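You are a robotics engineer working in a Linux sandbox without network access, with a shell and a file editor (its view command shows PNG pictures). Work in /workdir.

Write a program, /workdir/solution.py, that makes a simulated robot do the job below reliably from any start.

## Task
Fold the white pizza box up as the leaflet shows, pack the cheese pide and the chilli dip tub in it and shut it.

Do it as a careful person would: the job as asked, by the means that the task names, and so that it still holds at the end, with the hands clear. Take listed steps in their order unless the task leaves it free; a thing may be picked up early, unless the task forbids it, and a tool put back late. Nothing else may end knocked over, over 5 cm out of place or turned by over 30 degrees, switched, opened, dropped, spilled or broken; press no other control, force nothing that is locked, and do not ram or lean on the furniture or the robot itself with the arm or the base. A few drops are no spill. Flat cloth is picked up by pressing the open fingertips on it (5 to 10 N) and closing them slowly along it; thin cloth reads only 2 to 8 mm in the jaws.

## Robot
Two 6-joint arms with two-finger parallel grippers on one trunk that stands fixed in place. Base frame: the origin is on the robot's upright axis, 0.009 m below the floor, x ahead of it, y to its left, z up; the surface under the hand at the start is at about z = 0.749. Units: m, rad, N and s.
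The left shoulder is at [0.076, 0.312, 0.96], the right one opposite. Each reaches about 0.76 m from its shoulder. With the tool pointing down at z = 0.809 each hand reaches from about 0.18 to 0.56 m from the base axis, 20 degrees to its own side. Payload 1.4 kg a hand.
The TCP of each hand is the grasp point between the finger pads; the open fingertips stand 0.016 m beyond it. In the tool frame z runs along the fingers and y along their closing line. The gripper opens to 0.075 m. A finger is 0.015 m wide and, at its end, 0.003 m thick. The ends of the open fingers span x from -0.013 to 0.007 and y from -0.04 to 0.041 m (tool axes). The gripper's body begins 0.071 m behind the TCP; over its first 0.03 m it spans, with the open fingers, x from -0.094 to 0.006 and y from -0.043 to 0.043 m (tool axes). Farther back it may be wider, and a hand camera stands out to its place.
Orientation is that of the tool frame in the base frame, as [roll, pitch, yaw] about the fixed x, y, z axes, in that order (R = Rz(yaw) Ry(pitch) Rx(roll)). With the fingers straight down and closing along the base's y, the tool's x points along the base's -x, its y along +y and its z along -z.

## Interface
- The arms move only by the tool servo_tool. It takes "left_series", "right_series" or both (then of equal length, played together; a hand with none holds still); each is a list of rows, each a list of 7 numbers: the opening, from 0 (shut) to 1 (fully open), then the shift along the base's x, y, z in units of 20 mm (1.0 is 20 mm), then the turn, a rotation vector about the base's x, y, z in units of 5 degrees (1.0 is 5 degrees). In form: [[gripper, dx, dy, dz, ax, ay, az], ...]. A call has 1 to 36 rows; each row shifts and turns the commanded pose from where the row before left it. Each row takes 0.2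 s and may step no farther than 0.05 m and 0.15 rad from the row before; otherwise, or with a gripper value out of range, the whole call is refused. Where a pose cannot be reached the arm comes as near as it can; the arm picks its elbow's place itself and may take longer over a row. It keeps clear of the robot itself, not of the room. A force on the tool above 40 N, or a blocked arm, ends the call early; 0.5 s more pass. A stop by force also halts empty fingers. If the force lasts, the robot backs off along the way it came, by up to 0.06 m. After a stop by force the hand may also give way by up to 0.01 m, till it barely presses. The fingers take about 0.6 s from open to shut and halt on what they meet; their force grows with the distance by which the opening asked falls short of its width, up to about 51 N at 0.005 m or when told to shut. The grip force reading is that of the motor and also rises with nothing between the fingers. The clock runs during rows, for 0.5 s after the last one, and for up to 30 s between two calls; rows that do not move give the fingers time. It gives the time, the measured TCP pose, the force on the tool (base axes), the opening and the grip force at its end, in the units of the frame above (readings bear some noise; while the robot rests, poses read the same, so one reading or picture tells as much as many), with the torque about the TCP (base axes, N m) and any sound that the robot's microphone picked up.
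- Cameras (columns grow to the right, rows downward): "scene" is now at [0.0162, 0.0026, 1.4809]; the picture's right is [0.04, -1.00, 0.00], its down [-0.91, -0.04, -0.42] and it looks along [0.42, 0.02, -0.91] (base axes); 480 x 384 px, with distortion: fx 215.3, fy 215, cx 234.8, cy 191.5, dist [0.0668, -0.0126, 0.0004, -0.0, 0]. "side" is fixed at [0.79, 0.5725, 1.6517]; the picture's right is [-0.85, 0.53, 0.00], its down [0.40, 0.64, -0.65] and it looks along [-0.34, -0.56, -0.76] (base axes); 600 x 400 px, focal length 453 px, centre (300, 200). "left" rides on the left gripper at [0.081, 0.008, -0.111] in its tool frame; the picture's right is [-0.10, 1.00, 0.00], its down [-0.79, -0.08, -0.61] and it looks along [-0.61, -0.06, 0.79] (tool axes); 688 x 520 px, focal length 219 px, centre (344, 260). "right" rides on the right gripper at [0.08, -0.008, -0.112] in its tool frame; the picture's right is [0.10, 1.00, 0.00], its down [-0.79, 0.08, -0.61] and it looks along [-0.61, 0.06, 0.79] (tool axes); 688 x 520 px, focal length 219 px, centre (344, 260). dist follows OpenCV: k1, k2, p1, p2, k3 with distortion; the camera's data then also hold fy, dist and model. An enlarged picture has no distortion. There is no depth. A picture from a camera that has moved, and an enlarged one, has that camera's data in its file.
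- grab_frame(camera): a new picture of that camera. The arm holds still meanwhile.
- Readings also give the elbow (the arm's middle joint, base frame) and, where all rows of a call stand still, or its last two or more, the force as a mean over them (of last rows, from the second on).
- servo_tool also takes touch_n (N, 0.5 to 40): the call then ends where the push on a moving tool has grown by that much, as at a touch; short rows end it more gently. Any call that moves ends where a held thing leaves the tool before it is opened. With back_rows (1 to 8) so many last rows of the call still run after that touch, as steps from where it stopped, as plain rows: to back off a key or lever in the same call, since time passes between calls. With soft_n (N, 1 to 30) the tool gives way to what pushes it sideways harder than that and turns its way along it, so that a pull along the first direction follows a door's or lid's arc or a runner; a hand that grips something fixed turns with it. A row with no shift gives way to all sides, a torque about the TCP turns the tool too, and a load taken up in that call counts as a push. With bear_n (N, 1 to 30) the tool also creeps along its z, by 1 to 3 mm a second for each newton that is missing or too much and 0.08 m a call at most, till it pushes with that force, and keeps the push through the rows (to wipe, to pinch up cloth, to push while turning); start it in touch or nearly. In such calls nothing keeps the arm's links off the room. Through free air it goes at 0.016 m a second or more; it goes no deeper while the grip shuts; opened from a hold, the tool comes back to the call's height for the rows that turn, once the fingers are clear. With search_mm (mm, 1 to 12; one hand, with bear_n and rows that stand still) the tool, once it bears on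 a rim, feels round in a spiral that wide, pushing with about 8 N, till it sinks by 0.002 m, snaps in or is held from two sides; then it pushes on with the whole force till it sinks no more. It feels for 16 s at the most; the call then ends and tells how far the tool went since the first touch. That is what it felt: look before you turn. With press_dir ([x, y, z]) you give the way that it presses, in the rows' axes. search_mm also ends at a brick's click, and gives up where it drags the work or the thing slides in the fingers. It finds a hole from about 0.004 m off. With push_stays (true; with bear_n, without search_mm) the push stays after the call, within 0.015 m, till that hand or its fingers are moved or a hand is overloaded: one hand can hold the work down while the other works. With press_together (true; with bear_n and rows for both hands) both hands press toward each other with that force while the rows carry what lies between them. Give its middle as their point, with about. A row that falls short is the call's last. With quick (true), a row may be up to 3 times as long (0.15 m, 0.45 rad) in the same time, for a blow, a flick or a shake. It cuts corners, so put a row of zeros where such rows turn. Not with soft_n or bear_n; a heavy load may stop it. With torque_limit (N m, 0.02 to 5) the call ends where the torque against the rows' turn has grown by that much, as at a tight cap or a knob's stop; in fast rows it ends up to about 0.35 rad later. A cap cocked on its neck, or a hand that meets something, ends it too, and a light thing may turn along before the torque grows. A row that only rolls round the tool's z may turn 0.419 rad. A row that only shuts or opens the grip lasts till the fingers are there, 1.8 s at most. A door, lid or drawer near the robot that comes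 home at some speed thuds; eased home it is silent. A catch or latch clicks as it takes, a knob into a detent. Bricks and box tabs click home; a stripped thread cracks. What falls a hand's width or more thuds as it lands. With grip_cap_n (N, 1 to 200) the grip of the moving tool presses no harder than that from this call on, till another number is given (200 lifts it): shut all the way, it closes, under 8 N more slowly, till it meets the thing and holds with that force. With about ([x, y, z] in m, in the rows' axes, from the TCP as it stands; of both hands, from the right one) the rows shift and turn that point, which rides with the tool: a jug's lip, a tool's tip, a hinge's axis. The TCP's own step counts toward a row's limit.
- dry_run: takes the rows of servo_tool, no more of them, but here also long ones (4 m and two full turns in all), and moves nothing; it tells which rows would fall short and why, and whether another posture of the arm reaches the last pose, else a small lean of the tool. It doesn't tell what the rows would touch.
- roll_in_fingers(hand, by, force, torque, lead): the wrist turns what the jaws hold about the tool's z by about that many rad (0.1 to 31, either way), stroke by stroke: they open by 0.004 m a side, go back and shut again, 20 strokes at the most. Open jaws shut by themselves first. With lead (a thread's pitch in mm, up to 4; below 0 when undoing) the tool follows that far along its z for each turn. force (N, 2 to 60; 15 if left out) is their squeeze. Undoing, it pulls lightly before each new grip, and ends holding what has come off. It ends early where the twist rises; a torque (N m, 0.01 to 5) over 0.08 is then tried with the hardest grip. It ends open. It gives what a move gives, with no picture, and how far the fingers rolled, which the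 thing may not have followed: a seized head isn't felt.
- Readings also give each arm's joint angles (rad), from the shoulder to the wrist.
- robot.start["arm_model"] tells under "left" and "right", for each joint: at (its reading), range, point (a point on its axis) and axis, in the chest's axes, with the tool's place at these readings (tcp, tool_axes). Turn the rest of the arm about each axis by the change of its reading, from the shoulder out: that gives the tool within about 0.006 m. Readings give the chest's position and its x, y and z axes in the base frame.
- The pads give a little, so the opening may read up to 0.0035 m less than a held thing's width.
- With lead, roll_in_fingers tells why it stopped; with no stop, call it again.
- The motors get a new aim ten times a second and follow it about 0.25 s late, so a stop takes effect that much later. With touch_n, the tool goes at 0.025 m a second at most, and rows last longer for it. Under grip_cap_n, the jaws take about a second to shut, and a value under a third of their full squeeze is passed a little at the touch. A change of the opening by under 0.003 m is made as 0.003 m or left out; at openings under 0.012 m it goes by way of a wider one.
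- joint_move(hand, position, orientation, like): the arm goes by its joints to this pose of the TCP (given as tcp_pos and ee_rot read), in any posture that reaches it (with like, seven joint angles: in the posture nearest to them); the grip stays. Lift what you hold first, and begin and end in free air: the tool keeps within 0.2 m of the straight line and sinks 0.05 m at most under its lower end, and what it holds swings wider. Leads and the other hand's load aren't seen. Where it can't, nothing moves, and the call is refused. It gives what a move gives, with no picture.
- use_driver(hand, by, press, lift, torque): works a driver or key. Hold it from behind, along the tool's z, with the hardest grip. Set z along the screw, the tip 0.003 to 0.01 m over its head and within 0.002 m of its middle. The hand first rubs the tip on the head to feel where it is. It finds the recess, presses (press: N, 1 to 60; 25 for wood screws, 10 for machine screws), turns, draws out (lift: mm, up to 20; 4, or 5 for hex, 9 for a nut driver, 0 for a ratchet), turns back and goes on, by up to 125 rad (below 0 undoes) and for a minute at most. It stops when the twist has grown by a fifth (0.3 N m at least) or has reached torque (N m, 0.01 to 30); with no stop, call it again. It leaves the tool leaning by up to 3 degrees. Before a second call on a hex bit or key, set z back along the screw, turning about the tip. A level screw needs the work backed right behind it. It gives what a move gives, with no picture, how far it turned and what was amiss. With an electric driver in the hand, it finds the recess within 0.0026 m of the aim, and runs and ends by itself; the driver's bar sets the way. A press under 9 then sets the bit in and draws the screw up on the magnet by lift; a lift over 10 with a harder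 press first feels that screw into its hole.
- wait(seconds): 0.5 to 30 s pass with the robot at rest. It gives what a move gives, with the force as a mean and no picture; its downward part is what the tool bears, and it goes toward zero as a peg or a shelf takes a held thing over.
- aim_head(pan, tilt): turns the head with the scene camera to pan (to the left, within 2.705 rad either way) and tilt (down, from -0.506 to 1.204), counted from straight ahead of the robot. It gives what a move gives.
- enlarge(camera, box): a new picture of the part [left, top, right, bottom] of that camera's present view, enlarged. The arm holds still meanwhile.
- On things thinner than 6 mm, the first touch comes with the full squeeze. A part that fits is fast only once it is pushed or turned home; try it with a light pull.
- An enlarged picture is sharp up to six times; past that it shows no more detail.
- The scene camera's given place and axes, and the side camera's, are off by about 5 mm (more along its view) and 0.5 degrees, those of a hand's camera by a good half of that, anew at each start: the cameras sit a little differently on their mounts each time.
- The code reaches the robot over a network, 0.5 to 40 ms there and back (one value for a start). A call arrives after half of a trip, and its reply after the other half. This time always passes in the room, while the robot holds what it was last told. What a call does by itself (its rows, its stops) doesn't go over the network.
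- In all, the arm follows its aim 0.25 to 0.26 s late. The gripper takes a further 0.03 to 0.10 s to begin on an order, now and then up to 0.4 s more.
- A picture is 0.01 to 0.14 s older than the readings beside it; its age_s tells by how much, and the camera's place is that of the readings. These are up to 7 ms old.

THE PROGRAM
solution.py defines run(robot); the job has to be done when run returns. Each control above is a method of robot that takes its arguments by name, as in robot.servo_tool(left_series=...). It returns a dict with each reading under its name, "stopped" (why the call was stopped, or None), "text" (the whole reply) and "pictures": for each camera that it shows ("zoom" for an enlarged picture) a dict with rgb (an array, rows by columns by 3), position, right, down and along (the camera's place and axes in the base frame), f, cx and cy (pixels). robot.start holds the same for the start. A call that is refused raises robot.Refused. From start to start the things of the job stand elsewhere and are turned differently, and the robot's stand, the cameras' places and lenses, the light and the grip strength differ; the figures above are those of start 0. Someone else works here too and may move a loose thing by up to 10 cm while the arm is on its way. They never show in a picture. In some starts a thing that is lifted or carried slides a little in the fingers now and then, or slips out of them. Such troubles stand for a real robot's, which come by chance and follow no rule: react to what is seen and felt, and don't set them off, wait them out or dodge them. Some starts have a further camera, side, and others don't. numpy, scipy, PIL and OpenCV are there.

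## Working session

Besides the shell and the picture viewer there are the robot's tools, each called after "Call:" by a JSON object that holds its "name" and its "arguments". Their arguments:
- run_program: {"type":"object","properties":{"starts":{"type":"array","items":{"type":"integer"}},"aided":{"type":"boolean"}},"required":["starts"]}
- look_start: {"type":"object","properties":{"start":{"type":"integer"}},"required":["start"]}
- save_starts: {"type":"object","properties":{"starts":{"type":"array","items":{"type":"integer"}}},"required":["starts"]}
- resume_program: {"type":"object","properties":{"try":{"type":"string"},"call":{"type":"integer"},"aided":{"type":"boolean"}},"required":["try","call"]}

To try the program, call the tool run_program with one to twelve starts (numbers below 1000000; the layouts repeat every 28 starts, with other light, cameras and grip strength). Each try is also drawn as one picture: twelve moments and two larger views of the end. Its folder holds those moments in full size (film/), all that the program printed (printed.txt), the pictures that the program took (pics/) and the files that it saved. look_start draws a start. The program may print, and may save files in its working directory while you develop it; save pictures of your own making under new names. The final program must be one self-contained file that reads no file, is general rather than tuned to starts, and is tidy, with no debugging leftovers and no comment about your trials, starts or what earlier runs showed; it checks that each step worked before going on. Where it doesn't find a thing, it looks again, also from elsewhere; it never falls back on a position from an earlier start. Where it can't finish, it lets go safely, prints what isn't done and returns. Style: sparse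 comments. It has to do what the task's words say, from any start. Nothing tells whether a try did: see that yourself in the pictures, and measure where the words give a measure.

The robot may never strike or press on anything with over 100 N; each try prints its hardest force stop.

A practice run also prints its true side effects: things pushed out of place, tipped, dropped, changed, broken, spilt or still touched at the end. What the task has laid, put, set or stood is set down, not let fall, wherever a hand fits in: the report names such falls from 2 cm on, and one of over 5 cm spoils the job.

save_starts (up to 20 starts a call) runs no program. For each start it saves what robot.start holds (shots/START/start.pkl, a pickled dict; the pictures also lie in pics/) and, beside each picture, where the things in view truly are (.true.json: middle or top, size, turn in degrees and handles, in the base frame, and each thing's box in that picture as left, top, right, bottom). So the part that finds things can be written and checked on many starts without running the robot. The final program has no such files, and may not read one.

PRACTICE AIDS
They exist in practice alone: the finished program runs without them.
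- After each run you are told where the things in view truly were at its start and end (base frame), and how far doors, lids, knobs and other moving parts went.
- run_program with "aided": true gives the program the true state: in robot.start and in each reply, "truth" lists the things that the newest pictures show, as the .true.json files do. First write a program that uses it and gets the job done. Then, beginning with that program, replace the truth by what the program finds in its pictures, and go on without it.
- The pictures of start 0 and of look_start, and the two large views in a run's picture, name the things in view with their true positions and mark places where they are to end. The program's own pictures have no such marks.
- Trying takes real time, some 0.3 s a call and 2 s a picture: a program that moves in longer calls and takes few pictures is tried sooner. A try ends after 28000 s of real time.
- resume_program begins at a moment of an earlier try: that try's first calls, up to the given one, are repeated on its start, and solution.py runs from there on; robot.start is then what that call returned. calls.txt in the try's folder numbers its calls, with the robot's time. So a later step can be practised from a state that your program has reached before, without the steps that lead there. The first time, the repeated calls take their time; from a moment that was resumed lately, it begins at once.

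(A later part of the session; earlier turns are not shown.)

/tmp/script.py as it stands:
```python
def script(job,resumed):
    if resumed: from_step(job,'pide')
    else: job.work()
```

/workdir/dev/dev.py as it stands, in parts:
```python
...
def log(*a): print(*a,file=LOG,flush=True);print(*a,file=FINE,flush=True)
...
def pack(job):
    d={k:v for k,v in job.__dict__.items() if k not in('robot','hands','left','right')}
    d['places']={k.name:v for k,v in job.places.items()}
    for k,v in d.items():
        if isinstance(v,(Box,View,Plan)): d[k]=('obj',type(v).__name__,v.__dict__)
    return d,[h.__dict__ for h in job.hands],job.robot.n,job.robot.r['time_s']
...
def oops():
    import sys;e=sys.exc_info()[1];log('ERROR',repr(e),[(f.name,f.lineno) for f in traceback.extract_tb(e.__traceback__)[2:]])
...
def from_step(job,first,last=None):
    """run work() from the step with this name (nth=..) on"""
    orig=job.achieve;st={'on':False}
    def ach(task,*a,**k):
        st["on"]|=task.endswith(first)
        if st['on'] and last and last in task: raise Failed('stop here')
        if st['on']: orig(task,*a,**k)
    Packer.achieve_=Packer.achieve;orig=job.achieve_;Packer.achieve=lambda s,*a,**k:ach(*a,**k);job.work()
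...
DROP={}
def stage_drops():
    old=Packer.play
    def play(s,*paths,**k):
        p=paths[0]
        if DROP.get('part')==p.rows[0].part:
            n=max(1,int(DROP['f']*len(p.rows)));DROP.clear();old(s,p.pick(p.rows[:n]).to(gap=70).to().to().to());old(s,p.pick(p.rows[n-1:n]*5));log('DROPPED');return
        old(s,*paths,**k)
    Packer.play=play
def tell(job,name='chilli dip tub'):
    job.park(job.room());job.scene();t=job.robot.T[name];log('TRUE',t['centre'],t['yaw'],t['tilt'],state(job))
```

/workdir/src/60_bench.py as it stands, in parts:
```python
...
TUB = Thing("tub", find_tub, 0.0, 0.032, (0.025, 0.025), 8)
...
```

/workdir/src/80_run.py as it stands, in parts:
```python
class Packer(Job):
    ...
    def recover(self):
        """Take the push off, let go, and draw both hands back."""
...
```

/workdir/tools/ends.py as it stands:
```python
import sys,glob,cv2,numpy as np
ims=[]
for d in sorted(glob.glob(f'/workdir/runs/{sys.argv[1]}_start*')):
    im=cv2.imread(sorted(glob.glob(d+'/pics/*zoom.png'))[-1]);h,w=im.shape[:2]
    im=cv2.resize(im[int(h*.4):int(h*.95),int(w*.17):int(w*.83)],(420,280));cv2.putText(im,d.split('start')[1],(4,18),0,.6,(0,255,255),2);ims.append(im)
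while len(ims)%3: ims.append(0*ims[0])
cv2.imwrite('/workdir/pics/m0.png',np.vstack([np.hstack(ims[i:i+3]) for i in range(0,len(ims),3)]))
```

```bash
cd /workdir; cat src/40_vision* src/60_bench*
```

```text
TUB_TILT = 78


class View:
    """A picture and the camera that took it."""

    def __init__(self, picture, correction=np.eye(4), gains=(1, 1, 1)):
        axes = turn(rotvec(np.array([picture["right"], picture["down"], picture["along"]]).T))
        self.given = frame(axes, picture["position"])
        self.pose = correction @ self.given
        self.focal = np.array([picture["f"], picture.get("fy", picture["f"])])
        self.middle = np.array([picture["cx"], picture["cy"]])
        self.distortion = picture.get("dist", [0] * 5)
        self.rgb = cv2.GaussianBlur(np.asarray(picture["rgb"], np.float32), (0, 0), 0.7) * np.float32(gains) + 8
        r, g, b = self.rgb.transpose(2, 0, 1)
        self.greenness = np.clip(1 - np.maximum(r, b) / g, 0, 0.25)
        greenish = (self.greenness > 0.06) & (g > 1.15 * b) & (g > 30)
        usual = np.median(np.r_[self.greenness[greenish], 0.12])
        self.green = (greenish & (self.greenness > 0.45 * usual)).astype(np.float32)
        self.card = ((self.rgb.min(2) > 0.68 * self.rgb.max(2)) & (b > 40)) * (1 - self.green)
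        self.white = self.card * (b > 85)
        self.paleness = np.log(b) - 2 * self.greenness
        brown = cv2.morphologyEx(cv2.GaussianBlur(np.log(r / b), (0, 0), 0.8), cv2.MORPH_TOPHAT, np.ones((7, 7)))
        self.cuts = cv2.dilate(np.clip(brown / 0.06 - 0.5, 0, 1), np.ones((2, 2)))

    @property
    def eye(self):
        return self.pose[:3, 3]

    def project(self, points):
        p = (points - self.eye) @ self.pose[:3, :3]
        xy = np.clip(p[..., :2] / np.maximum(p[..., 2:], 1e-3), -1.7, 1.7)
        r2 = dot(xy, xy)[..., None]
        k1, k2, _, _, k3 = self.distortion
        return self.middle + self.focal * xy * (1 + k1 * r2 + k2 * r2 ** 2 + k3 * r2 ** 3)

    def at(self, image, points):
        return sample(image, self.project(points))


def sample(image, pixels):
    if not pixels.size:
        return np.zeros(pixels.shape[:-1] + image.shape[2:])
    grid = (pixels - 0.5).astype(np.float32).reshape(-1, pixels.shape[-2], 2)
    return cv2.remap(image, grid, None, cv2.INTER_LINEAR).reshape(pixels.shape[:-1] + image.shape[2:])


def edge_pixels(view, box, skip=()):
    """The box's outline in a view: index, place, pixel, and outward direction in the picture."""
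    index, points, out = box.outline(view.eye, skip)
    pixels = view.project(points)
    along = view.project(points + 0.001 * np.cross(out, box.frames[EDGE_OWNER[index], :3, 2])) - pixels
    normal = unit(along[:, ::-1] * [-1, 1])
    return index, points, pixels, normal * np.sign(dot(normal, view.project(points + 0.001 * out) - pixels))[:, None]


def edge_profiles(view, pixels, normal, offsets):
    """How sharply card ends at these offsets from each pixel."""
    n = normal[:, None]
    line = pixels[:, None] + n * offsets[:, None]
    inside = ((line > 5) & (line < np.array(view.white.shape[::-1]) - 5)).all(-1)
    step = sample(view.paleness, line - n) - sample(view.paleness, line + n)
    step *= sample(view.rgb[..., 2].copy(), line) / (sample(view.rgb[..., 2].copy(), line - 2.5 * n) + 1)
    step = np.maximum(step, 2 * (sample(view.greenness, line + n) - sample(view.greenness, line - n)))
    return step * inside * (sample(view.card, line - 2.5 * n) > 0.5)


Fit = namedtuple("Fit", "box doubt share count")


def fit_box(view, box, spread, free=(), reaches=(8, 5, 3, 2, 2), skip=()):
    """Lay the box's outline on the edges in the view. Spread: how far its pose may be off; free: panels to turn."""
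    spreads = np.r_[spread, [rad(10) * (name in free) for name in NAMES]]
    x, first = np.zeros(len(spreads)), box
    for reach in reaches:
        pivots = apply(box.frames, np.array([p.pivot for p in PANELS.values()]))
        axes = np.einsum("nij,nj->ni", box.frames[:, :3, :3], [p.axis for p in PANELS.values()])
        offsets = np.arange(-reach, reach + 0.01, 0.25)
        index, points, pixels, normal = edge_pixels(view, box, skip)
        step = edge_profiles(view, pixels, normal, offsets)
        misses = offsets[(step * (1 - 0.3 * (offsets / reach) ** 2)).argmax(1)]
        good = (step.max(1) > 0.08) & (abs(misses) < reach)
        pull = np.stack([dot(view.project(points + 1e-4 * e) - pixels, normal) for e in np.eye(3)], 1) / 1e-4
        swing = dot(np.cross(axes, points[:, None] - pivots), pull[:, None]) * CARRIED.T[EDGE_OWNER[index]]
        slopes, misses = np.c_[pull, np.cross(points - box.centre, pull), swing][good], misses[good]
        J, change = slopes * spreads, np.zeros(len(x))
        for scale in np.geomspace(reach, reach / 5, 5):
            trust = 1 / (1 + ((misses - J @ change) / scale) ** 2) / max(1, reach / 3) ** 2
            change = np.linalg.solve(J.T * trust @ J + np.eye(len(x)), J.T * trust @ misses - x)
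        x += change
        moved = x * spreads
        box = Box(nudged(first.pose, moved), {name: first[name] + a for name, a in zip(NAMES, deg(moved[6:]))})
    count = (abs(misses - J @ change) < 1).sum()
    doubt = inverse(slopes.T * trust @ slopes + np.diag(np.r_[[0.1] * 6, spreads[6:] + 1e-5] ** -2))
    return Fit(box, doubt[:6, :6], count / max(len(index), 1), count)


class Plan:
    """A level square about a centre, as seen from above."""

    def __init__(self, view, centre, half, cell):
        self.centre, self.cell, self.count = np.array(centre), cell, int(half / cell)
        self.points, self.eye = self.centre + self.patch(half), view.eye
        self.rgb, self.green, self.white = (view.at(image, self.points) for image in (view.rgb, view.green, view.white))

    def patch(self, half):
        n = int(half / self.cell)
        return self.cell * np.moveaxis(np.mgrid[-n:n + 1, -n:n + 1, :1], 0, -1)[:, :, 0]

    def at(self, image, points):
        cells = np.clip(np.round((points - self.centre) / self.cell).astype(int) + self.count, 0, 2 * self.count)
        return image[cells[..., 0], cells[..., 1]]

    def distance_to(self, mask):
        outside, inside = (cv2.distanceTransform(m.astype(np.uint8), cv2.DIST_L2, 5) for m in (~mask, mask))
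        return self.cell * (np.minimum(outside, 1e3) - np.minimum(inside, 1e3))

    def match(self, layers, yaws=(0,)):
        """The best sum of (image, template) pairs over all places and yaws: score and pose."""
        best = (-np.inf,)
        for yaw in yaws:
            score = 0
            for image, template in layers:
                spin = cv2.getRotationMatrix2D((len(template) // 2,) * 2, float(yaw), 1)
                template = cv2.warpAffine(np.float32(template), spin, template.shape)
                score += cv2.filter2D(np.float32(image), -1, template, borderType=cv2.BORDER_CONSTANT)
            best = max(best, (score.max(), np.unravel_index(score.argmax(), score.shape), yaw))
        return best[0], level(self.points[best[1]], rad(best[2]))


def mean_over(mask):
    return mask / mask.sum()


def covers(points, grow=0.0):
    return np.any([within(p.corners, points, grow) for p in PANELS.values()], axis=0)


def whole_table(view, height):
    return Plan(view, (0.4, 0, height), 0.72, 0.004)


def find_blank(view, height):
    plan = whole_table(view, height)
    patch = plan.patch(0.33)
    card = covers(patch, 0.001)
    shape = np.where(plan.distance_to(card) < -0.025, 0.3, 2.0 * card - covers(patch, 0.025))
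    return Box(plan.match([(plan.white - plan.green, shape)], range(0, 360, 4))[1])


def tub_colours(plan, rotation, ray):
    """The red and the white of a tub that is turned so, as a plan at the height of a standing tub's lid shows them."""
    profile = mm((0, -16), (19, -16), (23, 11), (24.5, 11), (24.5, 16), (0, 16))
    r, z = between(profile, (0, 19, 46, 48, 53, 77), np.arange(78)).T
    rings = heading(np.arange(0, 6.28, 0.04))[:, None] * r[:, None] + np.outer(z, EZ)
    points, pale = rings.reshape(-1, 3) @ rotation.T, np.tile((z > 0.0105) & (r > 0.0165), len(rings))
    heights = points[:, 2] - points[:, 2].min() - np.ptp(z)
    picture = np.zeros(plan.patch(0.06).shape[:2])
    cells = np.round((points - np.outer(heights / ray[2], ray))[:, :2] / plan.cell) + len(picture) // 2
    order = np.argsort(-points @ ray)
    picture[tuple(np.clip(cells[order], 0, len(picture) - 1).astype(int).T)] = 1 + pale[order]
    return picture == 1, picture == 2


def find_tub(plan):
    """The pose of the tub, if the plan shows it. One that stands on its lid counts as lying: it takes the same turn."""
    r, g, b = plan.rgb.transpose(2, 0, 1) + 1
    fine = plan.cell < 0.002
    red = np.clip((6 if fine else 4) * (r - g) / r - 0.6, 0, 1) * (g - b < 0.2 * r) * (r > 60)
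    white = plan.white * (1 - red)
    radius = norm(plan.patch(0.036), axis=-1)
    label, ring, around = (mean_over((radius >= a) & (radius < b)) for a, b in mm((0, 16), (17, 24), (25, 35)))
    score, lid = plan.match([(red, label - ring), (white, ring - label - 0.2 * around), (plan.green, -label - ring)])
    redness, blot = plan.match([(red, label - mean_over(radius > 0.032))])
    if not fine:
        return lid if score > 0.6 else blot if redness > 0.5 else None
    fits = []
    for tilt, yaw in [(0, 0), (180, 180), *product([TUB_TILT], range(0, 360, 6))]:
        reds, whites = tub_colours(plan, turn(EZ * rad(yaw)) @ turn(EY * rad(tilt)), blot[:3, 3] - plan.eye)
        area, pose = plan.match([(2 * red - 1, reds), (2 * white - 1, whites)])
        fits.append((area * plan.cell ** 2, tilt, yaw, pose))
    area, tilt, yaw, pose = max(fits)
    log("     tub fit", round(score, 2), round(fits[0][0] * 1e6), [(round(f[0] * 1e6), *f[1:3]) for f in sorted(fits)[-1:]])  #dev
    if tilt and area > 0.0006:
        return lying(pose[:3, 3], rad(yaw))
    return lid if score > 0.6 else None


def lying(point, yaw, way=1):
    return level(point, yaw) @ frame(turn(way * EY * rad(TUB_TILT)), np.zeros(3))


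def upright(pose):
    return pose[2, 2] > 0.9


def find_pide(plan):
    """The pose of the pide, a boat of yellow cheese in a darker crust, if the plan shows it."""
    r, g, b = plan.rgb.transpose(2, 0, 1) + 1
    warm = (b < 0.8 * r) & (g < 1.05 * r) & (g > 1.15 * b) & (r > 50)
    x, y, _ = np.moveaxis(plan.patch(0.1), -1, 0) / MM
    cheese, inner, outer = (abs(y) / width + (x / length) ** 2 < 1 for length, width in ((70, 15), (76, 18), (95, 27)))
    cheese, crust = mean_over(cheese), mean_over(outer & ~inner)
    layers = [(warm * (g / r - 0.4), cheese), (warm * (1.1 - g / r), crust)]
    score, pose = plan.match(layers, np.arange(0, 180, 1.25 * plan.cell / MM))
    return pose if score - 0.7 > (0.08 if plan.cell < 0.002 else 0.02) else None


def white_balance(view, box):
    colours = view.at(view.rgb, box.cloud())[view.at(view.white, box.cloud()) > 0.9] - 8
    colour = np.median(colours, 0) if len(colours) > 50 else np.ones(3)
    return colour.mean() / colour


def best_move(view, box, moves, blur, skip=()):
    """The one of these moves after which the box's outline has card inside it and table outside it."""
    _, points, _, normal = (column[::3] for column in edge_pixels(view, box, skip))
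    pixels = view.project(apply(moves[:, None], points))
    inner, outer = (pixels + s * normal * view.focal / norm(points - view.eye, axis=1)[:, None] for s in (-blur, blur))
    score = dot(sample(view.card, inner), sample(view.green, outer)) - sample(view.green, inner).sum(-1)
    return Box(moves[score.argmax()] @ box.pose, box.angles)


def camera_turns(view, span):
    turns = turn(rad(list(product(np.linspace(-span, span, 7), repeat=3))))
    return frame(turns, view.eye - turns @ view.eye)


def slides(box, span, count):
    steps = np.linspace(-span, span, count)
    x, y, yaw = np.array(list(product(steps, steps, 5 * steps))).T
    return box.pose @ level(np.c_[x, y, 0 * x], yaw) @ inverse(box.pose)


def support(view, box, name):
    """How well the view bears out this panel and those that hang on it."""
    carried = CARRIED[NAMES.index(name)]
    faces = np.vstack([apply(T, points) for T, points, moves in zip(box.frames, FACE_POINTS, carried) if moves])
    index, _, pixels, normal = edge_pixels(view, box)
    step = edge_profiles(view, pixels, normal, np.arange(-1.5, 1.6, 0.75))
    cuts, points = box.cuts(view.eye)
    edges = (np.clip(step.max(1) / 0.2, 0, 1) - 0.35)[carried[EDGE_OWNER[index]] & ~np.isin(index, cuts)]
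    cores = (view.at(view.cuts, points) - 0.35)[carried[EDGE_OWNER[cuts]]]
    return edges.sum() + 2 * cores.sum() - 0.5 * view.at(view.green, faces).sum()


def find_angle(view, box, name, low, high):
    for step in (4.0, 1.5):
        box = max((box.folded({name: angle}) for angle in np.arange(low, high + 0.1, step)), key=lambda b: support(view, b, name))
        low, high = box[name] - 3, box[name] + 3
    return box


def find_box(view, box, ranges):
    """The box near where it was, and the angles of the panels for which ranges are given."""
    spread, fits = [0.01, 0.01, 0, 0, 0, 0.05], []
    guess = best_move(view, box, slides(box, 0.028, 15), 0.004, [name for name, (a, b) in ranges.items() if b - a > 20])
    for offset in (0, -7, 7, -14, 14):
        box = Box(guess.pose @ level(mm(0, offset, 0), 0.0), guess.angles)
        box = fit_box(view, box, spread, reaches=(5, 3, 2), skip=ranges).box
        for name, span in ranges.items():
            box = find_angle(view, box, name, *span)
        fits.append(fit_box(view, box, spread, ranges, (3, 2, 2)))
        if fits[-1].share > 0.85:
            break
    return max(fits, key=lambda fit: fit.share)


def find_lid(view, box):
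    """The box with its lid open at angles that aren't known."""
    box = best_move(view, box, slides(box, 0.04, 17), 0.004, ["back"])
    box = fit_box(view, box, [0.01, 0.01, 0, 0, 0, 0.05], skip=["back"]).box
    boxes = [box.folded({"back": back, "lid": slope - back, "flap": flap})
             for back, slope, flap in product((35, 43, 51), range(40, 126, 4), range(10, 100, 16))]
    boxes.sort(key=lambda box: -support(view, box, "back"))
    fits = (fit_box(view, box, [0] * 6, ("lid", "flap"), (6, 4, 2, 2)).box for box in boxes[:12])
    return max(fits, key=lambda box: support(view, box, "back"))


def find_shut(view, box):
    """The box as a shut block, and how much of that block's outline stands out against the table."""
    corners = mm(*product((-123, 123), (-73, 73), (0, 49)))
    hull = corners[cv2.convexHull(np.float32(view.project(apply(box.pose, corners))), returnPoints=False).ravel()]
    rim = np.linspace(hull, np.roll(hull, 1, axis=0), 16).reshape(-1, 3)
    pose = box.pose
    for span, blur in ((0.04, 0.01), (0.008, 0.003), (0, 0.007)):
        poses = slides(Box(pose), span, 17) @ pose
        inner, outer = (view.at(view.green, apply(poses[:, None], rim + s * unit(rim - rim.mean(0)))) for s in (-blur, blur))
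        scores = (outer - inner).mean(1)
        pose = poses[scores.argmax()] if span else pose
    return Box(pose, box.angles).folded({"back": 88, "lid": 92, "flap": 88}), scores.max()


def lies_flat(view, box):
    """Tell if the box's top is evenly lit; a lid that stands ajar shows its flap as a dark band."""
    x, y = np.meshgrid(np.arange(-100, 101, 5), np.arange(-66, 60))
    light = np.median(view.at(view.rgb, apply(box.pose, MM * np.stack([x, y, 0 * x + 48], -1))).max(-1), axis=1)
    log("    dark", (light < 0.82 * np.median(light)).sum())  #dev
    return (light < 0.82 * np.median(light)).sum() < 11


Thing = namedtuple("Thing", "name find foot height size grip")
TUB = Thing("tub", find_tub, 0.0, 0.032, (0.025, 0.025), 8)
PIDE = Thing("pide", find_pide, 0.005, 0.017, (0.095, 0.027), 4.5)
BLANK_MIDDLE = mm(0, 54, 0)


class Bench(Rig):
    """Keeps track of the things on the table."""

    def __init__(self, robot):
        super().__init__(robot)
        self.table = self.left.shoulder[2] - 0.22
        self.correction, self.gains = np.eye(4), (1, 1, 1)
        self.box = self.wide = None
        self.places = {}
        self.clutter = np.zeros((1, 3))

    def room(self, *paths, without=(), extra=()):
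        points = [self.clutter, *extra]
        if self.box and "base" not in without:
            points.append(self.box.cloud(without))
        for thing, pose in self.places.items():
            if thing.name not in without:
                points.append(apply(pose, heading(np.arange(0, 6.2, 0.15)) * (*thing.size, 0) + thing.height * EZ))
        return Room(self.table, np.vstack(points), [sweep(path) for path in paths])

    def scene(self):
        self.wide = View(self.robot.grab_frame(camera="scene")["pictures"]["scene"], self.correction, self.gains)
        return self.wide

    def close_up(self, points, border=12):
        pixels = self.wide.project(points)
        size = self.wide.white.shape[::-1]
        corners = np.clip([pixels.min(0) - border, pixels.max(0) + border], 0, size).astype(int)
        reply = self.robot.enlarge(camera="scene", box=corners.ravel().tolist())
        return View(reply["pictures"]["zoom"], self.correction, self.gains)

    def hand_view(self, hand):
        self.call("wait", seconds=0.5)
        view = View(self.robot.grab_frame(camera=hand.name)["pictures"][hand.name], gains=hand.gains)
        view.pose = hand.true_pose(hand.q) @ hand.mount @ twist(hand.errors[16:])
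        return view

    def first_look(self):
        """Find the flat blank, which then serves as the gauge for the table and the head's camera."""
        self.park(self.room())
        for pan in (0, 0.3, -0.3):
            self.call("aim_head", pan=pan, tilt=1.1)
            view = self.scene()
            fit = fit_box(view, find_blank(view, self.table), [0.02] * 3 + [0, 0, 0.1], reaches=(4, 3, 2, 2))
            if fit.count > 220:
                break
        else:
            raise Failed("the flat box is not in sight")
        self.gains = white_balance(view, fit.box)
        seen = fit_box(self.close_up(fit.box.cloud()), fit.box, [0.01] * 3 + [0.008, 0.008, 0.03]).box
        self.box = Box(level(seen.centre, seen.yaw))
        self.correction = self.box.pose @ inverse(seen.pose)
        self.table = self.box.centre[2]

    def look(self, **ranges):
        """With the hands away, find the box again, and the angles of the panels named."""
        self.park(self.room())
        box, fits = self.box, []
        for span in (0, 0.07, 0.14):
            if span:
                box = best_move(self.scene(), self.box, slides(self.box, span, 23), 0.008)
            view = self.close_up(np.r_[box.cloud(), box.folded({name: ends[0] for name, ends in ranges.items()}).cloud()])
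            fits.append(find_box(view, box, ranges))
            keep_look(self, box, ranges)  #dev
            if fits[-1].share > 0.62:
                break
        fit = max(fits, key=lambda fit: fit.share)
        if fit.share < 0.42:
            raise Failed("the box is not in sight")
        self.box = fit.box
        compare(self, fit, view)  #dev
        return self.box

    def spot(self, thing, view, near):
        """The pose of a thing's foot, if the view shows it near a point."""
        foot = np.r_[near[:2], self.table + thing.foot]
        pose = thing.find(Plan(view, foot + thing.height * EZ, 0.12 + thing.size[0], 0.0015))
        return None if pose is None else level(-thing.height * EZ, 0.0) @ pose

    def search(self, thing):
        """Sightings of a thing: from the head, and then from the hands, held over the table."""
        top = self.table + thing.foot + thing.height
        plan = whole_table(self.scene(), top)
        for _ in range(4):
            guess = thing.find(plan)
            if guess is not None:
                yield self.spot(thing, self.close_up(apply(guess, 0.13 * heading(np.arange(8.0)))), guess[:3, 3])
                plan.rgb[norm(plan.points - guess[:3, 3], axis=-1) < 0.015] = 0
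        for (x, y), hand in product(((330, 380), (330, 270), (300, 520), (100, 400)), self.hands):
            room, origin = self.room(), level(top * EZ, rad(-90))
            self.travel(room, room.best(Path(hand, origin).to((x, y, 210), attitude(0, 0, back), OPEN) for back in (0, 15, 30)))
            view, below = self.hand_view(hand), hand.tip()
            self.park(room)
            yield self.spot(thing, view, below)

    def locate(self, thing):
        self.park(self.room())
        for pose in self.search(thing):
            if pose is not None:
                self.places[thing] = pose
                found(self, thing)  #dev
                return pose
        raise Failed("the %s is not in sight" % thing.name)

    def survey(self):
        """Map the free table and what stands on it, but for the box and the tub."""
        tub, view = apply(self.locate(TUB), TUB.height / 2 * EZ), self.wide
        self.plan = plan = whole_table(view, self.table)
        flat = plan.points.reshape(-1, 3)
        card = np.isfinite(self.box.depths(view.eye, flat).min(0)).reshape(plan.green.shape)
        free = (plan.green > 0.5) | (plan.distance_to(card) < 0.012)
        free |= norm(np.cross(unit(plan.points - view.eye), tub - view.eye), axis=-1) < 0.042
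        free = cv2.medianBlur(free.astype(np.uint8), 5)
        labels = cv2.connectedComponents(free)[1]
        cloth = (labels == plan.at(labels, self.box.centre)) & (plan.distance_to(plan.green > 0.5) < -0.005)
        hull = cv2.convexHull(cv2.findNonZero(cloth.astype(np.uint8)))
        self.overhang = plan.distance_to(cv2.fillConvexPoly(0 * free, hull, 1) > 0)
        taken = (free == 0) & (self.overhang < -0.025) & (plan.points[..., 0] > 0.2)
        self.space = plan.distance_to(taken)
        self.clutter = np.r_[[np.zeros(3)], plan.points[taken] + np.outer(np.where(self.space[taken] < -0.02, 0.028, 0.007), EZ)]

    def sight(self, hand):
        """Tell if a hand's camera finds the box in its place, and learn from that how the arm truly stands."""
        view = self.hand_view(hand)
        known = len(hand.sightings) > 5
        loose = [name for name in NAMES if carries("back", name) and self.box["back"] > 3]
        guess = best_move(view, self.box, slides(self.box, 0.06, 13) if known else camera_turns(view, 7), 0.008)
        near = fit_box(view, self.box, [0.005] * 3 + [0.02] * 3, loose, (6, 4, 3, 2, 2))
        far = fit_box(view, guess, [0.02] * 3 + [0.1] * 3, loose, (12, 8, 5, 3, 2, 2))
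        fit = far if far.count > (1.25 if known else 1) * near.count else near
        moved = norm(apply(self.box.pose @ inverse(fit.box.pose), hand.tip()) - hand.tip())
        log("    sight", hand.name, near.count, far.count, round(moved * 1000, 1))  #dev
        if fit.count < 80 or moved > (0.008 if known else 0.04):
            return fit.count >= 60 and moved < 0.014
        if not hand.sightings:
            hand.gains = white_balance(view, fit.box)
        doubt = fit.doubt + np.diag([0.0004] * 3 + [0.002] * 3) ** 2
        hand.sightings.append((hand.q, hand.mount, inverse(view.pose) @ fit.box.pose,
                               self.box.pose, np.linalg.cholesky(inverse(doubt)).T))
        hand.calibrate()
        return True

    def calibrate(self):
        stances = [((90, -40, 110), 0, 0, 10), ((150, -40, 70), 0, 45, 0), ((130, -90, 60), 0, 10, 25),
                   ((40, -90, 70), 90, 0, 0), ((90, -20, 90), 90, 25, 15), ((120, 0, 70), 140, 10, 10),
                   ((20, -40, 60), 45, 15, 10), ((60, -30, 70), -45, 10, 20), ((130, -60, 60), -20, 0, 0),
                   ((90, 30, 130), 30, 30, 35)]
        for hand in self.hands:
            if len(hand.sightings) > 6:
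                continue
            middle = np.clip(apply(self.box.pose, BLANK_MIDDLE), [0.42, -0.06, 0], [0.44, 0.06, 1])
            for point, spin, out, back in stances:
                room = self.room()
                self.travel(room, room.best(Path(hand, level(middle, rad(-90))).to(point, attitude(spin, out + a, back + b), OPEN)
                                            for a, b in ((0, 0), (10, 10), (0, -15), (20, 20), (20, -20), (-20, 0))))
                self.sight(hand)
            self.park(self.room())
            if len(hand.sightings) <= 6:
                hand.sightings = []
                raise Failed("the %s hand's camera does not find the box" % hand.name)
```

```bash
cd /workdir; sed -n 266,330p src/70_job*; ls runs/112_start375/*.pkl | head -40; cat runs/117_start375/log.txt | grep -v '^     [lr]\.' | tail -50; cat dev/script.py
```

```text
            self.locate(PIDE)

    def ready_tub(self):
        """Move a tub that has fallen over, or stands right by the robot, till the hand can take it from above."""
        for _ in range(4):
            if upright(self.places[TUB]) and self.places[TUB][0, 3] > 0.23:
                return
            self.set_tub_aside(self.box.pose[None])
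        raise Failed("the tub does not stand up")

    def pack(self, thing):
        self.look()
        self.locate(thing)
        if thing is PIDE:
            self.draw_pide_in()
            spots = [(-8, y, yaw) for y in (-12, -4) for yaw in (173, -7)]
        else:
            self.ready_tub()
            taken = apply(inverse(self.box.pose) @ self.places[PIDE], mm(*[(x, 0, 0) for x in range(-70, 71, 10)]))
            x, y = max(((70, 24), (70, 30), (-70, 26), (70, -24), (-70, -24)),
                       key=lambda spot: min(norm(taken - mm(*spot, 0), axis=1).min(), 0.042))
            spots = [(x, y, np.sign(x) * inward - 90) for inward in (20, 40, 60)]
        self.carry(thing, [self.box.pose @ level(mm(x, y, 3), rad(yaw)) for x, y, yaw in spots], 80)
        pose = inverse(self.look().pose) @ self.locate(thing)
        rim = apply(pose, heading(np.arange(0, 6.2, 0.3)) * (*thing.size, 0))
        if (abs(rim[:, :2] - mm(0, 7)) > mm(116, 61)).any() or not upright(pose):
            raise Failed("the %s does not lie inside the box" % thing.name)

    def holding(self, hand, spots, force, room, leans=LEANS[:9]):
        return room.best(let_go(pressing(hand, self.box.pose, spot, attitude(spin, out, back), force))
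                         for spot in spots for (out, back), spin in product(leans, (0, 30, -30, 60, 90, -60)))

    def approach(self, *paths):
        """Bring the hands over their work, and make sure that the box is still there."""
        self.travel(self.room(), *paths)
        if not any(self.sight(path.hand) for path in paths):
            raise Failed("the box is not where it was seen")

    def hand_over(self, leaving, holding, *beside):
        self.play(leaving["leave"])
        self.travel(self.room(*beside), holding)
        self.play(holding["press"])

    def side_paths(self, hand, angle):
        """Get a finger under a flat side, or behind one that stands, and fold it to an angle."""
        now = self.box[sided(hand.side, "side")]
        for flattest, y, back in product((55, 48, 42), (-10, -35, 15, 35, 52), (0, 12, 24)):
            path = Path(hand, self.box.pose, finger=1)

            def push(angles, part):
                for a in angles:
                    point = on_panel({"right side": a}, "right side", (155, y, 0))
                    force = np.interp(a, (15, 130, 150), (2, 4, 16)) * (part == "fold") * turn(-EY * rad(a))[:, 2]
                    path.to(point, attitude(0, np.clip(66 - 0.75 * a, 0, flattest), back), force=force, edge=0, part=part)

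            if now > 25:
                path.to((175, y, 70), attitude(0, np.clip(80 - 0.75 * now, 0, flattest), back), OPEN)
                path.to((175, y, 15), part="down")
                push([now - 12], "down")
            else:
                roll_under(path, y, flattest)
            push(arc(max(now - 4, 15), angle), "fold")
            push(arc(angle, rest_after(angle) - 12, 12), "ease")
            yield path.to((140, y, 70), part="leave")

runs/112_start375/cp127_219.pkl
runs/112_start375/cp170_296.pkl
runs/112_start375/cp183_337.pkl
runs/112_start375/cp209_409.pkl
runs/112_start375/cp320_668.pkl
runs/112_start375/cp331_705.pkl
runs/112_start375/cp346_757.pkl
runs/112_start375/cp363_812.pkl
runs/112_start375/cp379_868.pkl
runs/112_start375/cp390_890.pkl
runs/112_start375/cp407_922.pkl
runs/112_start375/cp424_951.pkl
runs/112_start375/cp442_1003.pkl
runs/112_start375/cp4_7.pkl
runs/112_start375/cp66_107.pkl
runs/112_start375/cp89_149.pkl
runs/112_start375/look127.pkl
runs/112_start375/look170.pkl
runs/112_start375/look183.pkl
runs/112_start375/look195.pkl
runs/112_start375/look209.pkl
runs/112_start375/look222.pkl
runs/112_start375/look234.pkl
runs/112_start375/look248.pkl
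runs/112_start375/look259.pkl
runs/112_start375/look298.pkl
runs/112_start375/look309.pkl
runs/112_start375/look320.pkl
runs/112_start375/look331.pkl
runs/112_start375/look346.pkl
runs/112_start375/look363.pkl
runs/112_start375/look379.pkl
runs/112_start375/look390.pkl
runs/112_start375/look391.pkl
runs/112_start375/look405.pkl
runs/112_start375/look408.pkl
runs/112_start375/look422.pkl
runs/112_start375/look425.pkl
runs/112_start375/look426.pkl
runs/112_start375/look87.pkl
  why 1 right reach -0.96 start [ 0.16  0.68  1.66  1.53  1.49 -3.02]
  why 2 right reach -0.19 down [ 0.57 -0.2   3.25 -0.67  1.99  0.41] plate -34 carry h139
  why 3 right reach -0.98 down [ 0.15  0.81  1.51  1.65  1.49 -3.04]
  why 4 left reach -5.36 carry [0.96 1.55 0.24 1.76 1.06 0.88] things -12 lower h76 plate -34 carry h139
  why 5 left reach -7.58 carry [ 1.18  1.56  0.24  1.97  1.69 -0.15] things -12 lower h76 plate -1 lift h76
  why 6 left reach -5.06 carry [0.98 1.53 0.24 1.7  1.14 0.93] things -14 leave h76 plate -34 carry h139
  why 7 left reach -7.08 carry [ 1.17  1.54  0.24  1.89  1.67 -0.16] things -14 leave h76 plate 1 lift h76
ERROR Failed('no way for the hand within reach') [('best', 805)]
TRUE [0.268, -0.35, 0.76] 159.0 0 
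     tub fit 1.9 1435 [(1435, 0, 0)]
   found tub [ 272. -352.] 0 [ 4. -2.] 159.0 0
== CP 414 ready t 926 real 989
TRUE [0.268, -0.35, 0.76] 159.0 0 
#### lay 0.42 -0.3 230 1
    plan right 6 #0
     tub fit 1.9 1592 [(1592, 0, 0)]
   found tub [ 270. -350.] 180 [ 3. -1.] 159.0 0
   take 46.1 9.3
TRUE [0.422, -0.303, 0.766] -165.0 78 
     tub fit 0.32 -536 [(1054, 78, 234)]
   found tub [ 425. -302.] -126 [3. 1.] -165.0 78
    plan right 33 #4
     tub fit 1.08 -332 [(2192, 78, 234)]
   found tub [ 428. -294.] -126 [ 6. 10.] -165.0 78
   take 45.2 8.6
     tub fit 0.44 -472 [(1086, 78, 234)]
   found tub [ 419. -317.] -126 [ 3. -1.] -173.0 79
    plan right 10 #3
     tub fit 1.05 -382 [(2107, 78, 228)]
   found tub [ 424. -310.] -132 [8. 7.] -173.0 79
   take 46.3 4.7
     tub fit 1.89 1331 [(1331, 0, 0)]
   found tub [ 422. -316.] 0 [ 3. -1.] -121.0 0
== CP 455 ready t 1013 real 1065
TRUE [0.419, -0.315, 0.76] -121.0 0 
#### lay 0.33 -0.4 120 1
  why 0 right reach -0.89 start [0.04 1.5  0.24 2.02 1.57 0.03] plate 3 carry h139
  why 1 right reach -1.01 lift [ 0.08  0.43  2.79 -0.73  1.63 -3.07]
  why 2 right reach -0.44 start [0.04 1.46 0.24 1.95 1.58 0.04] plate -0 carry h139
  why 3 right reach -1.01 lift [ 0.08  0.35  2.71 -0.46  1.62 -3.07]
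  why 4 left reach -6.62 start [0.84 1.51 0.24 1.86 1.11 0.75] things -11 grip h99
  why 5 left reach -2.01 carry [ 1.17  1.45  0.24  1.28  1.6  -1.49]
  why 6 left reach -6.13 start [0.86 1.49 0.24 1.79 1.18 0.81] things -11 down h61
  why 7 left reach -2.04 carry [ 1.19  1.47  0.24  1.28  1.78 -1.72]
ERROR Failed('no way for the hand within reach') [('best', 805)]
TRUE [0.419, -0.315, 0.76] -121.0 0 
     tub fit 1.89 1333 [(1333, 0, 0)]
   found tub [ 422. -316.] 0 [ 3. -1.] -121.0 0
== CP 462 ready t 1017 real 1070
TRUE [0.419, -0.315, 0.76] -121.0 0 
FROM='112_start375/cp407'
def script(job,resumed):
    stage_drops()
    job.locate(TUB)
    for (x,y),yaw,way in (((.36,-.33),180,-1),((.42,-.3),230,1),((.33,-.4),120,1)):
        log('#### lay',x,y,yaw,way)
        old=Packer.carry_paths
        job.places[TUB]=job.places[TUB]@level(np.zeros(3),np.pi)
        keep=globals()['upright'];
        def cp(s,hand,thing,goals,rise):
            globals()['upright']=lambda p:False
            L=list(old(s,hand,thing,goals,rise));globals()['upright']=keep;return L
        Packer.carry_paths=cp
        try: job.carry(TUB,[lying(np.array([x,y,job.table]),rad(yaw),way)],25)
        except Failed: oops();job.recover()
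        Packer.carry_paths=old
        tell(job)
        job.achieve('ready',lambda _:(job.locate(TUB),job.ready_tub()))
        tell(job)
```

```bash
cd /workdir; tools/build <<'E'
FROM='112_start375/cp407'
def script(job,resumed):
    stage_drops()
    DROP.update(part='carry',f=0.45)
    from_step(job,'pack the tub')
    tell(job)
E
```

```text
(no output)
```

Call:
{"name": "resume_program", "arguments": {"try": "112_start375", "call": 407, "aided": true}}

```text
start 375: the program ran to its end; ended at 1030 s after 52 calls; force stops 0; side effects: none; picture: runs/118_start375/film.png
truly, at the start (base frame, m): white pizza box middle [0.381, -0.014, 0.746], turned -75.0 degrees; cheese pide middle [0.431, 0.243, 0.761], turned 15.0 degrees; white pizza box inside top [0.382, -0.013, 0.747], turned -75.0 degrees; chilli dip tub middle [0.248, -0.238, 0.76], turned -171.0 degrees; white pizza box inner wall middle [0.24, -0.05, 0.746], turned to -0.0 degrees (shut 90.0, open 0.0); white pizza box wall top middle [0.264, -0.044, 0.746], turned to -0.0 degrees (shut 90.0, open 0.0); white pizza box front wall middle [0.289, -0.037, 0.746], turned to -0.0 degrees (shut 90.0, open 0.0); white pizza box right front ear middle [0.323, -0.178, 0.746], turned to -0.0 degrees (shut 90.0, open 0.0); white pizza box right side middle [0.417, -0.153, 0.746], turned to 0.0 degrees (shut 90.0, open 0.0); white pizza box left front ear middle [0.251, 0.101, 0.746], turned to -0.0 degrees (shut 90.0, open 0.0); pide board middle [0.431, 0.243, 0.747], turned -73.0 degrees; white pizza box back wall middle [0.472, 0.01, 0.746], turned to -0.0 degrees (shut 90.0, open 0.0); white pizza box left side middle [0.344, 0.126, 0.746], turned to 0.0 degrees (shut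 90.0, open 0.0); white pizza box right back ear middle [0.507, -0.13, 0.746], turned to 0.0 degrees (shut 90.0, open 0.0); white pizza box left back ear middle [0.435, 0.149, 0.746], turned to 0.0 degrees (shut 90.0, open 0.0); white pizza box lid middle [0.558, 0.032, 0.746], turned to -0.0 degrees (shut 90.0, open 0.0)
truly, at the end (base frame, m): white pizza box middle [0.377, 0.002, 0.746], turned -93.0 degrees; cheese pide middle [0.376, 0.014, 0.758], turned -100.0 degrees; white pizza box inside top [0.379, 0.002, 0.747], turned -93.0 degrees; chilli dip tub middle [0.408, -0.071, 0.763], turned -170.0 degrees; pide board middle [0.431, 0.243, 0.747], turned -73.0 degrees
truly, parts that move: white pizza box inner wall turns from 90 (shut) to 0 (open) degrees: -0 at the start, -0 to 92.3 on the way, 92.3 at the end; white pizza box wall top turns from 90 (shut) to 0 (open) degrees: -0 at the start, -0 to 86.8 on the way, 86.8 at the end; white pizza box front wall turns from 90 (shut) to 0 (open) degrees: -0 at the start, -0 to 89.4 on the way, 89.3 at the end; white pizza box right front ear turns from 90 (shut) to 0 (open) degrees: -0 at the start, -0 to 89.6 on the way, 89.6 at the end; white pizza box right side turns from 90 (shut) to 0 (open) degrees: 0 at the start, 0 to 90 on the way, 90 at the end; white pizza box left front ear turns from 90 (shut) to 0 (open) degrees: -0 at the start, -0 to 89.6 on the way, 89.6 at the end; white pizza box back wall turns from 90 (shut) to 0 (open) degrees: -0 at the start, -0 to 88.2 on the way, 88.2 at the end; white pizza box left side turns from 90 (shut) to 0 (open) degrees: 0 at the start, 0 to 89.7 on the way, 89.7 at the end
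Trouble (pack the tub): the tub is not in the fingers
```

```bash
cd /workdir; cat runs/118_start375/log.txt | grep -v '^     [lr]\.' | tail -50; python3 tools/ends.py 118
```

```text
resume /workdir/runs/112_start375/cp407_922.pkl
   look 408 233/292 [379.  -1.] -91 [ 4. -1.] front=90 rim=90 inner=90 back=34 lid=17 flap=76 RS=89 RF=93 RB=90 RW=88 LS=89 LF=91 LB=94 LW=90
     tub fit 1.9 1436 [(1436, 0, 0)]
   found tub [ 272. -352.] 0 [ 4. -2.] 159.0 0
    plan right 6 #24
     tub fit 1.87 1126 [(1126, 0, 0)]
   found tub [ 272. -350.] 0 [ 4. -1.] 159.0 0
   take 46.6 9.0
DROPPED
ERROR Failed('the tub is not in the fingers') [('pack', 1403), ('carry', 1345)]
   look 423 235/292 [379.  -1.] -91 [ 4. -1.] front=90/89? rim=90/87? inner=90 back=34/36? lid=17/13? flap=76/76? RS=89/90? RF=93 RB=90/90? RW=88/88? LS=89 LF=91 LB=94/92? LW=90
AGAIN pack the tub
   look 424 237/292 [379.  -1.] -91 [ 4. -1.] front=90/89? rim=90/87? inner=90 back=34/36? lid=17/13? flap=76/76? RS=89/90? RF=93 RB=90/90? RW=88/88? LS=89 LF=91 LB=94/92? LW=90
     tub fit 1.9 1384 [(1384, 0, 0)]
   found tub [ 352. -324.] 0 [ 3. -2.] 173.0 0
    plan right 6 #21
     tub fit 1.86 1076 [(1076, 0, 0)]
   found tub [ 351. -321.] 0 [2. 1.] 173.0 0
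   take 47.5 5.1
   look 438 233/292 [379.  -1.] -91 [ 4. -1.] front=90/89? rim=90/87? inner=90 back=34/36? lid=17/13? flap=76/76? RS=89/90? RF=93/90? RB=90/87? RW=88/88? LS=89/89? LF=91 LB=94/92? LW=90/89?
     tub fit 1.73 1871 [(1871, 0, 0)]
   found tub [412. -74.] 0 [ 4. -2.] -169.0 0
== CP 440 pack the tub t 977 real 57
   look 441 235/292 [379.  -1.] -91 [ 4. -1.] front=90/89? rim=90/87? inner=90 back=34/36? lid=17/13? flap=76/76? RS=89/90? RF=93/90? RB=90/87? RW=88/88? LS=89/89? LF=91 LB=94/92? LW=90/89?
   look 442 237/292 [379.  -1.] -91 [ 4. -1.] front=90/89? rim=90/87? inner=90 back=34/36? lid=17/13? flap=76/76? RS=89/90? RF=93/90? RB=90/87? RW=88/88? LS=89/89? LF=91 LB=94/92? LW=90/89?
    plan right 22 #1
    plan left 13 #1
    sight left 254 253 1.7
   shut? 1.0
    dark 4
== CP 458 shut the box t 1029 real 138
TRUE [0.408, -0.071, 0.763] -170.0 0 
```

View /workdir/runs/118_start375/film.png

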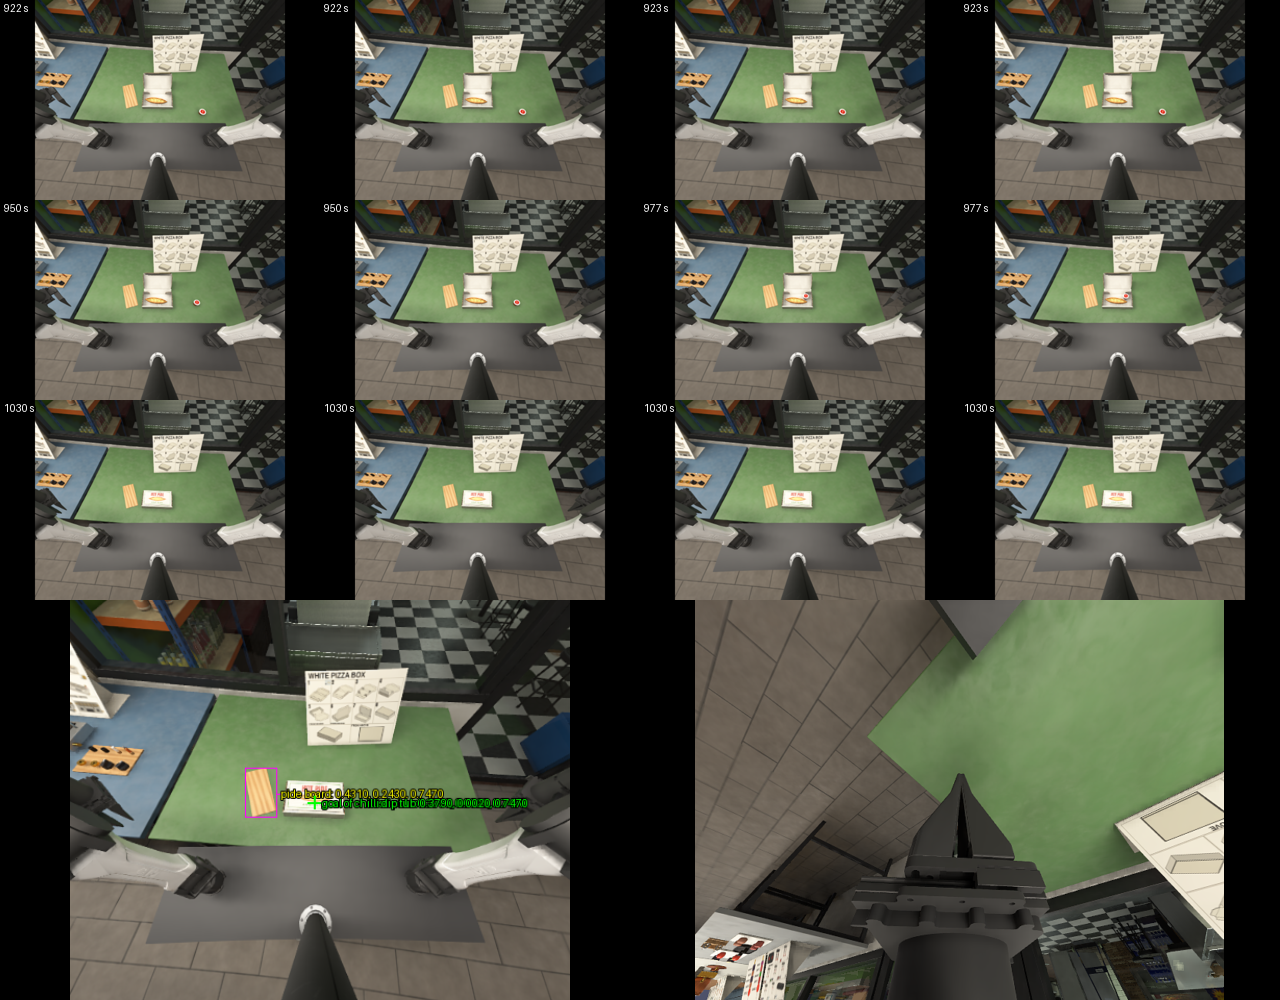

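```bash
cd /workdir; tools/build <<'E'
FROM='112_start375/cp407'
def script(job,resumed):
    stage_drops()
    for f in (0.58,0.68,0.8):
        DROP.update(part='carry',f=f);log('#### drop',f)
        try: job.pack(TUB)
        except Failed: oops();job.recover()
        tell(job)
    DROP.clear()
    from_step(job,'pack the tub')
    tell(job)
E
```

```text
(no output)
```

Call:
{"name": "resume_program", "arguments": {"try": "112_start375", "call": 407, "aided": true}}

```text
start 375: the program ran to its end; ended at 1205 s after 143 calls; force stops 0; side effects: none; picture: runs/119_start375/film.png
truly, at the start (base frame, m): white pizza box middle [0.381, -0.014, 0.746], turned -75.0 degrees; cheese pide middle [0.431, 0.243, 0.761], turned 15.0 degrees; white pizza box inside top [0.382, -0.013, 0.747], turned -75.0 degrees; chilli dip tub middle [0.248, -0.238, 0.76], turned -171.0 degrees; white pizza box inner wall middle [0.24, -0.05, 0.746], turned to -0.0 degrees (shut 90.0, open 0.0); white pizza box wall top middle [0.264, -0.044, 0.746], turned to -0.0 degrees (shut 90.0, open 0.0); white pizza box front wall middle [0.289, -0.037, 0.746], turned to -0.0 degrees (shut 90.0, open 0.0); white pizza box right front ear middle [0.323, -0.178, 0.746], turned to -0.0 degrees (shut 90.0, open 0.0); white pizza box right side middle [0.417, -0.153, 0.746], turned to 0.0 degrees (shut 90.0, open 0.0); white pizza box left front ear middle [0.251, 0.101, 0.746], turned to -0.0 degrees (shut 90.0, open 0.0); pide board middle [0.431, 0.243, 0.747], turned -73.0 degrees; white pizza box back wall middle [0.472, 0.01, 0.746], turned to -0.0 degrees (shut 90.0, open 0.0); white pizza box left side middle [0.344, 0.126, 0.746], turned to 0.0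 degrees (shut 90.0, open 0.0); white pizza box right back ear middle [0.507, -0.13, 0.746], turned to 0.0 degrees (shut 90.0, open 0.0); white pizza box left back ear middle [0.435, 0.149, 0.746], turned to 0.0 degrees (shut 90.0, open 0.0); white pizza box lid middle [0.558, 0.032, 0.746], turned to -0.0 degrees (shut 90.0, open 0.0)
truly, at the end (base frame, m): white pizza box middle [0.376, -0.001, 0.746], turned -94.0 degrees; cheese pide middle [0.375, 0.011, 0.758], turned -100.0 degrees; white pizza box inside top [0.378, -0.001, 0.747], turned -94.0 degrees; chilli dip tub middle [0.404, -0.074, 0.763], turned 162.0 degrees; pide board middle [0.431, 0.243, 0.747], turned -73.0 degrees
truly, parts that move: white pizza box inner wall turns from 90 (shut) to 0 (open) degrees: -0 at the start, -0 to 92.3 on the way, 92.3 at the end; white pizza box wall top turns from 90 (shut) to 0 (open) degrees: -0 at the start, -0 to 86.8 on the way, 86.8 at the end; white pizza box front wall turns from 90 (shut) to 0 (open) degrees: -0 at the start, -0 to 89.4 on the way, 89.3 at the end; white pizza box right front ear turns from 90 (shut) to 0 (open) degrees: -0 at the start, -0 to 89.6 on the way, 89.6 at the end; white pizza box right side turns from 90 (shut) to 0 (open) degrees: 0 at the start, 0 to 90.1 on the way, 90.1 at the end; white pizza box left front ear turns from 90 (shut) to 0 (open) degrees: -0 at the start, -0 to 89.6 on the way, 89.6 at the end; white pizza box back wall turns from 90 (shut) to 0 (open) degrees: -0 at the start, -0 to 90.6 on the way, 87.3 at the end; white pizza box left side turns from 90 (shut) to 0 (open) degrees: 0 at the start, 0 to 89.6 on the way, 89.6 at the end
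Trouble (pack the tub): the tub does not stand up
```

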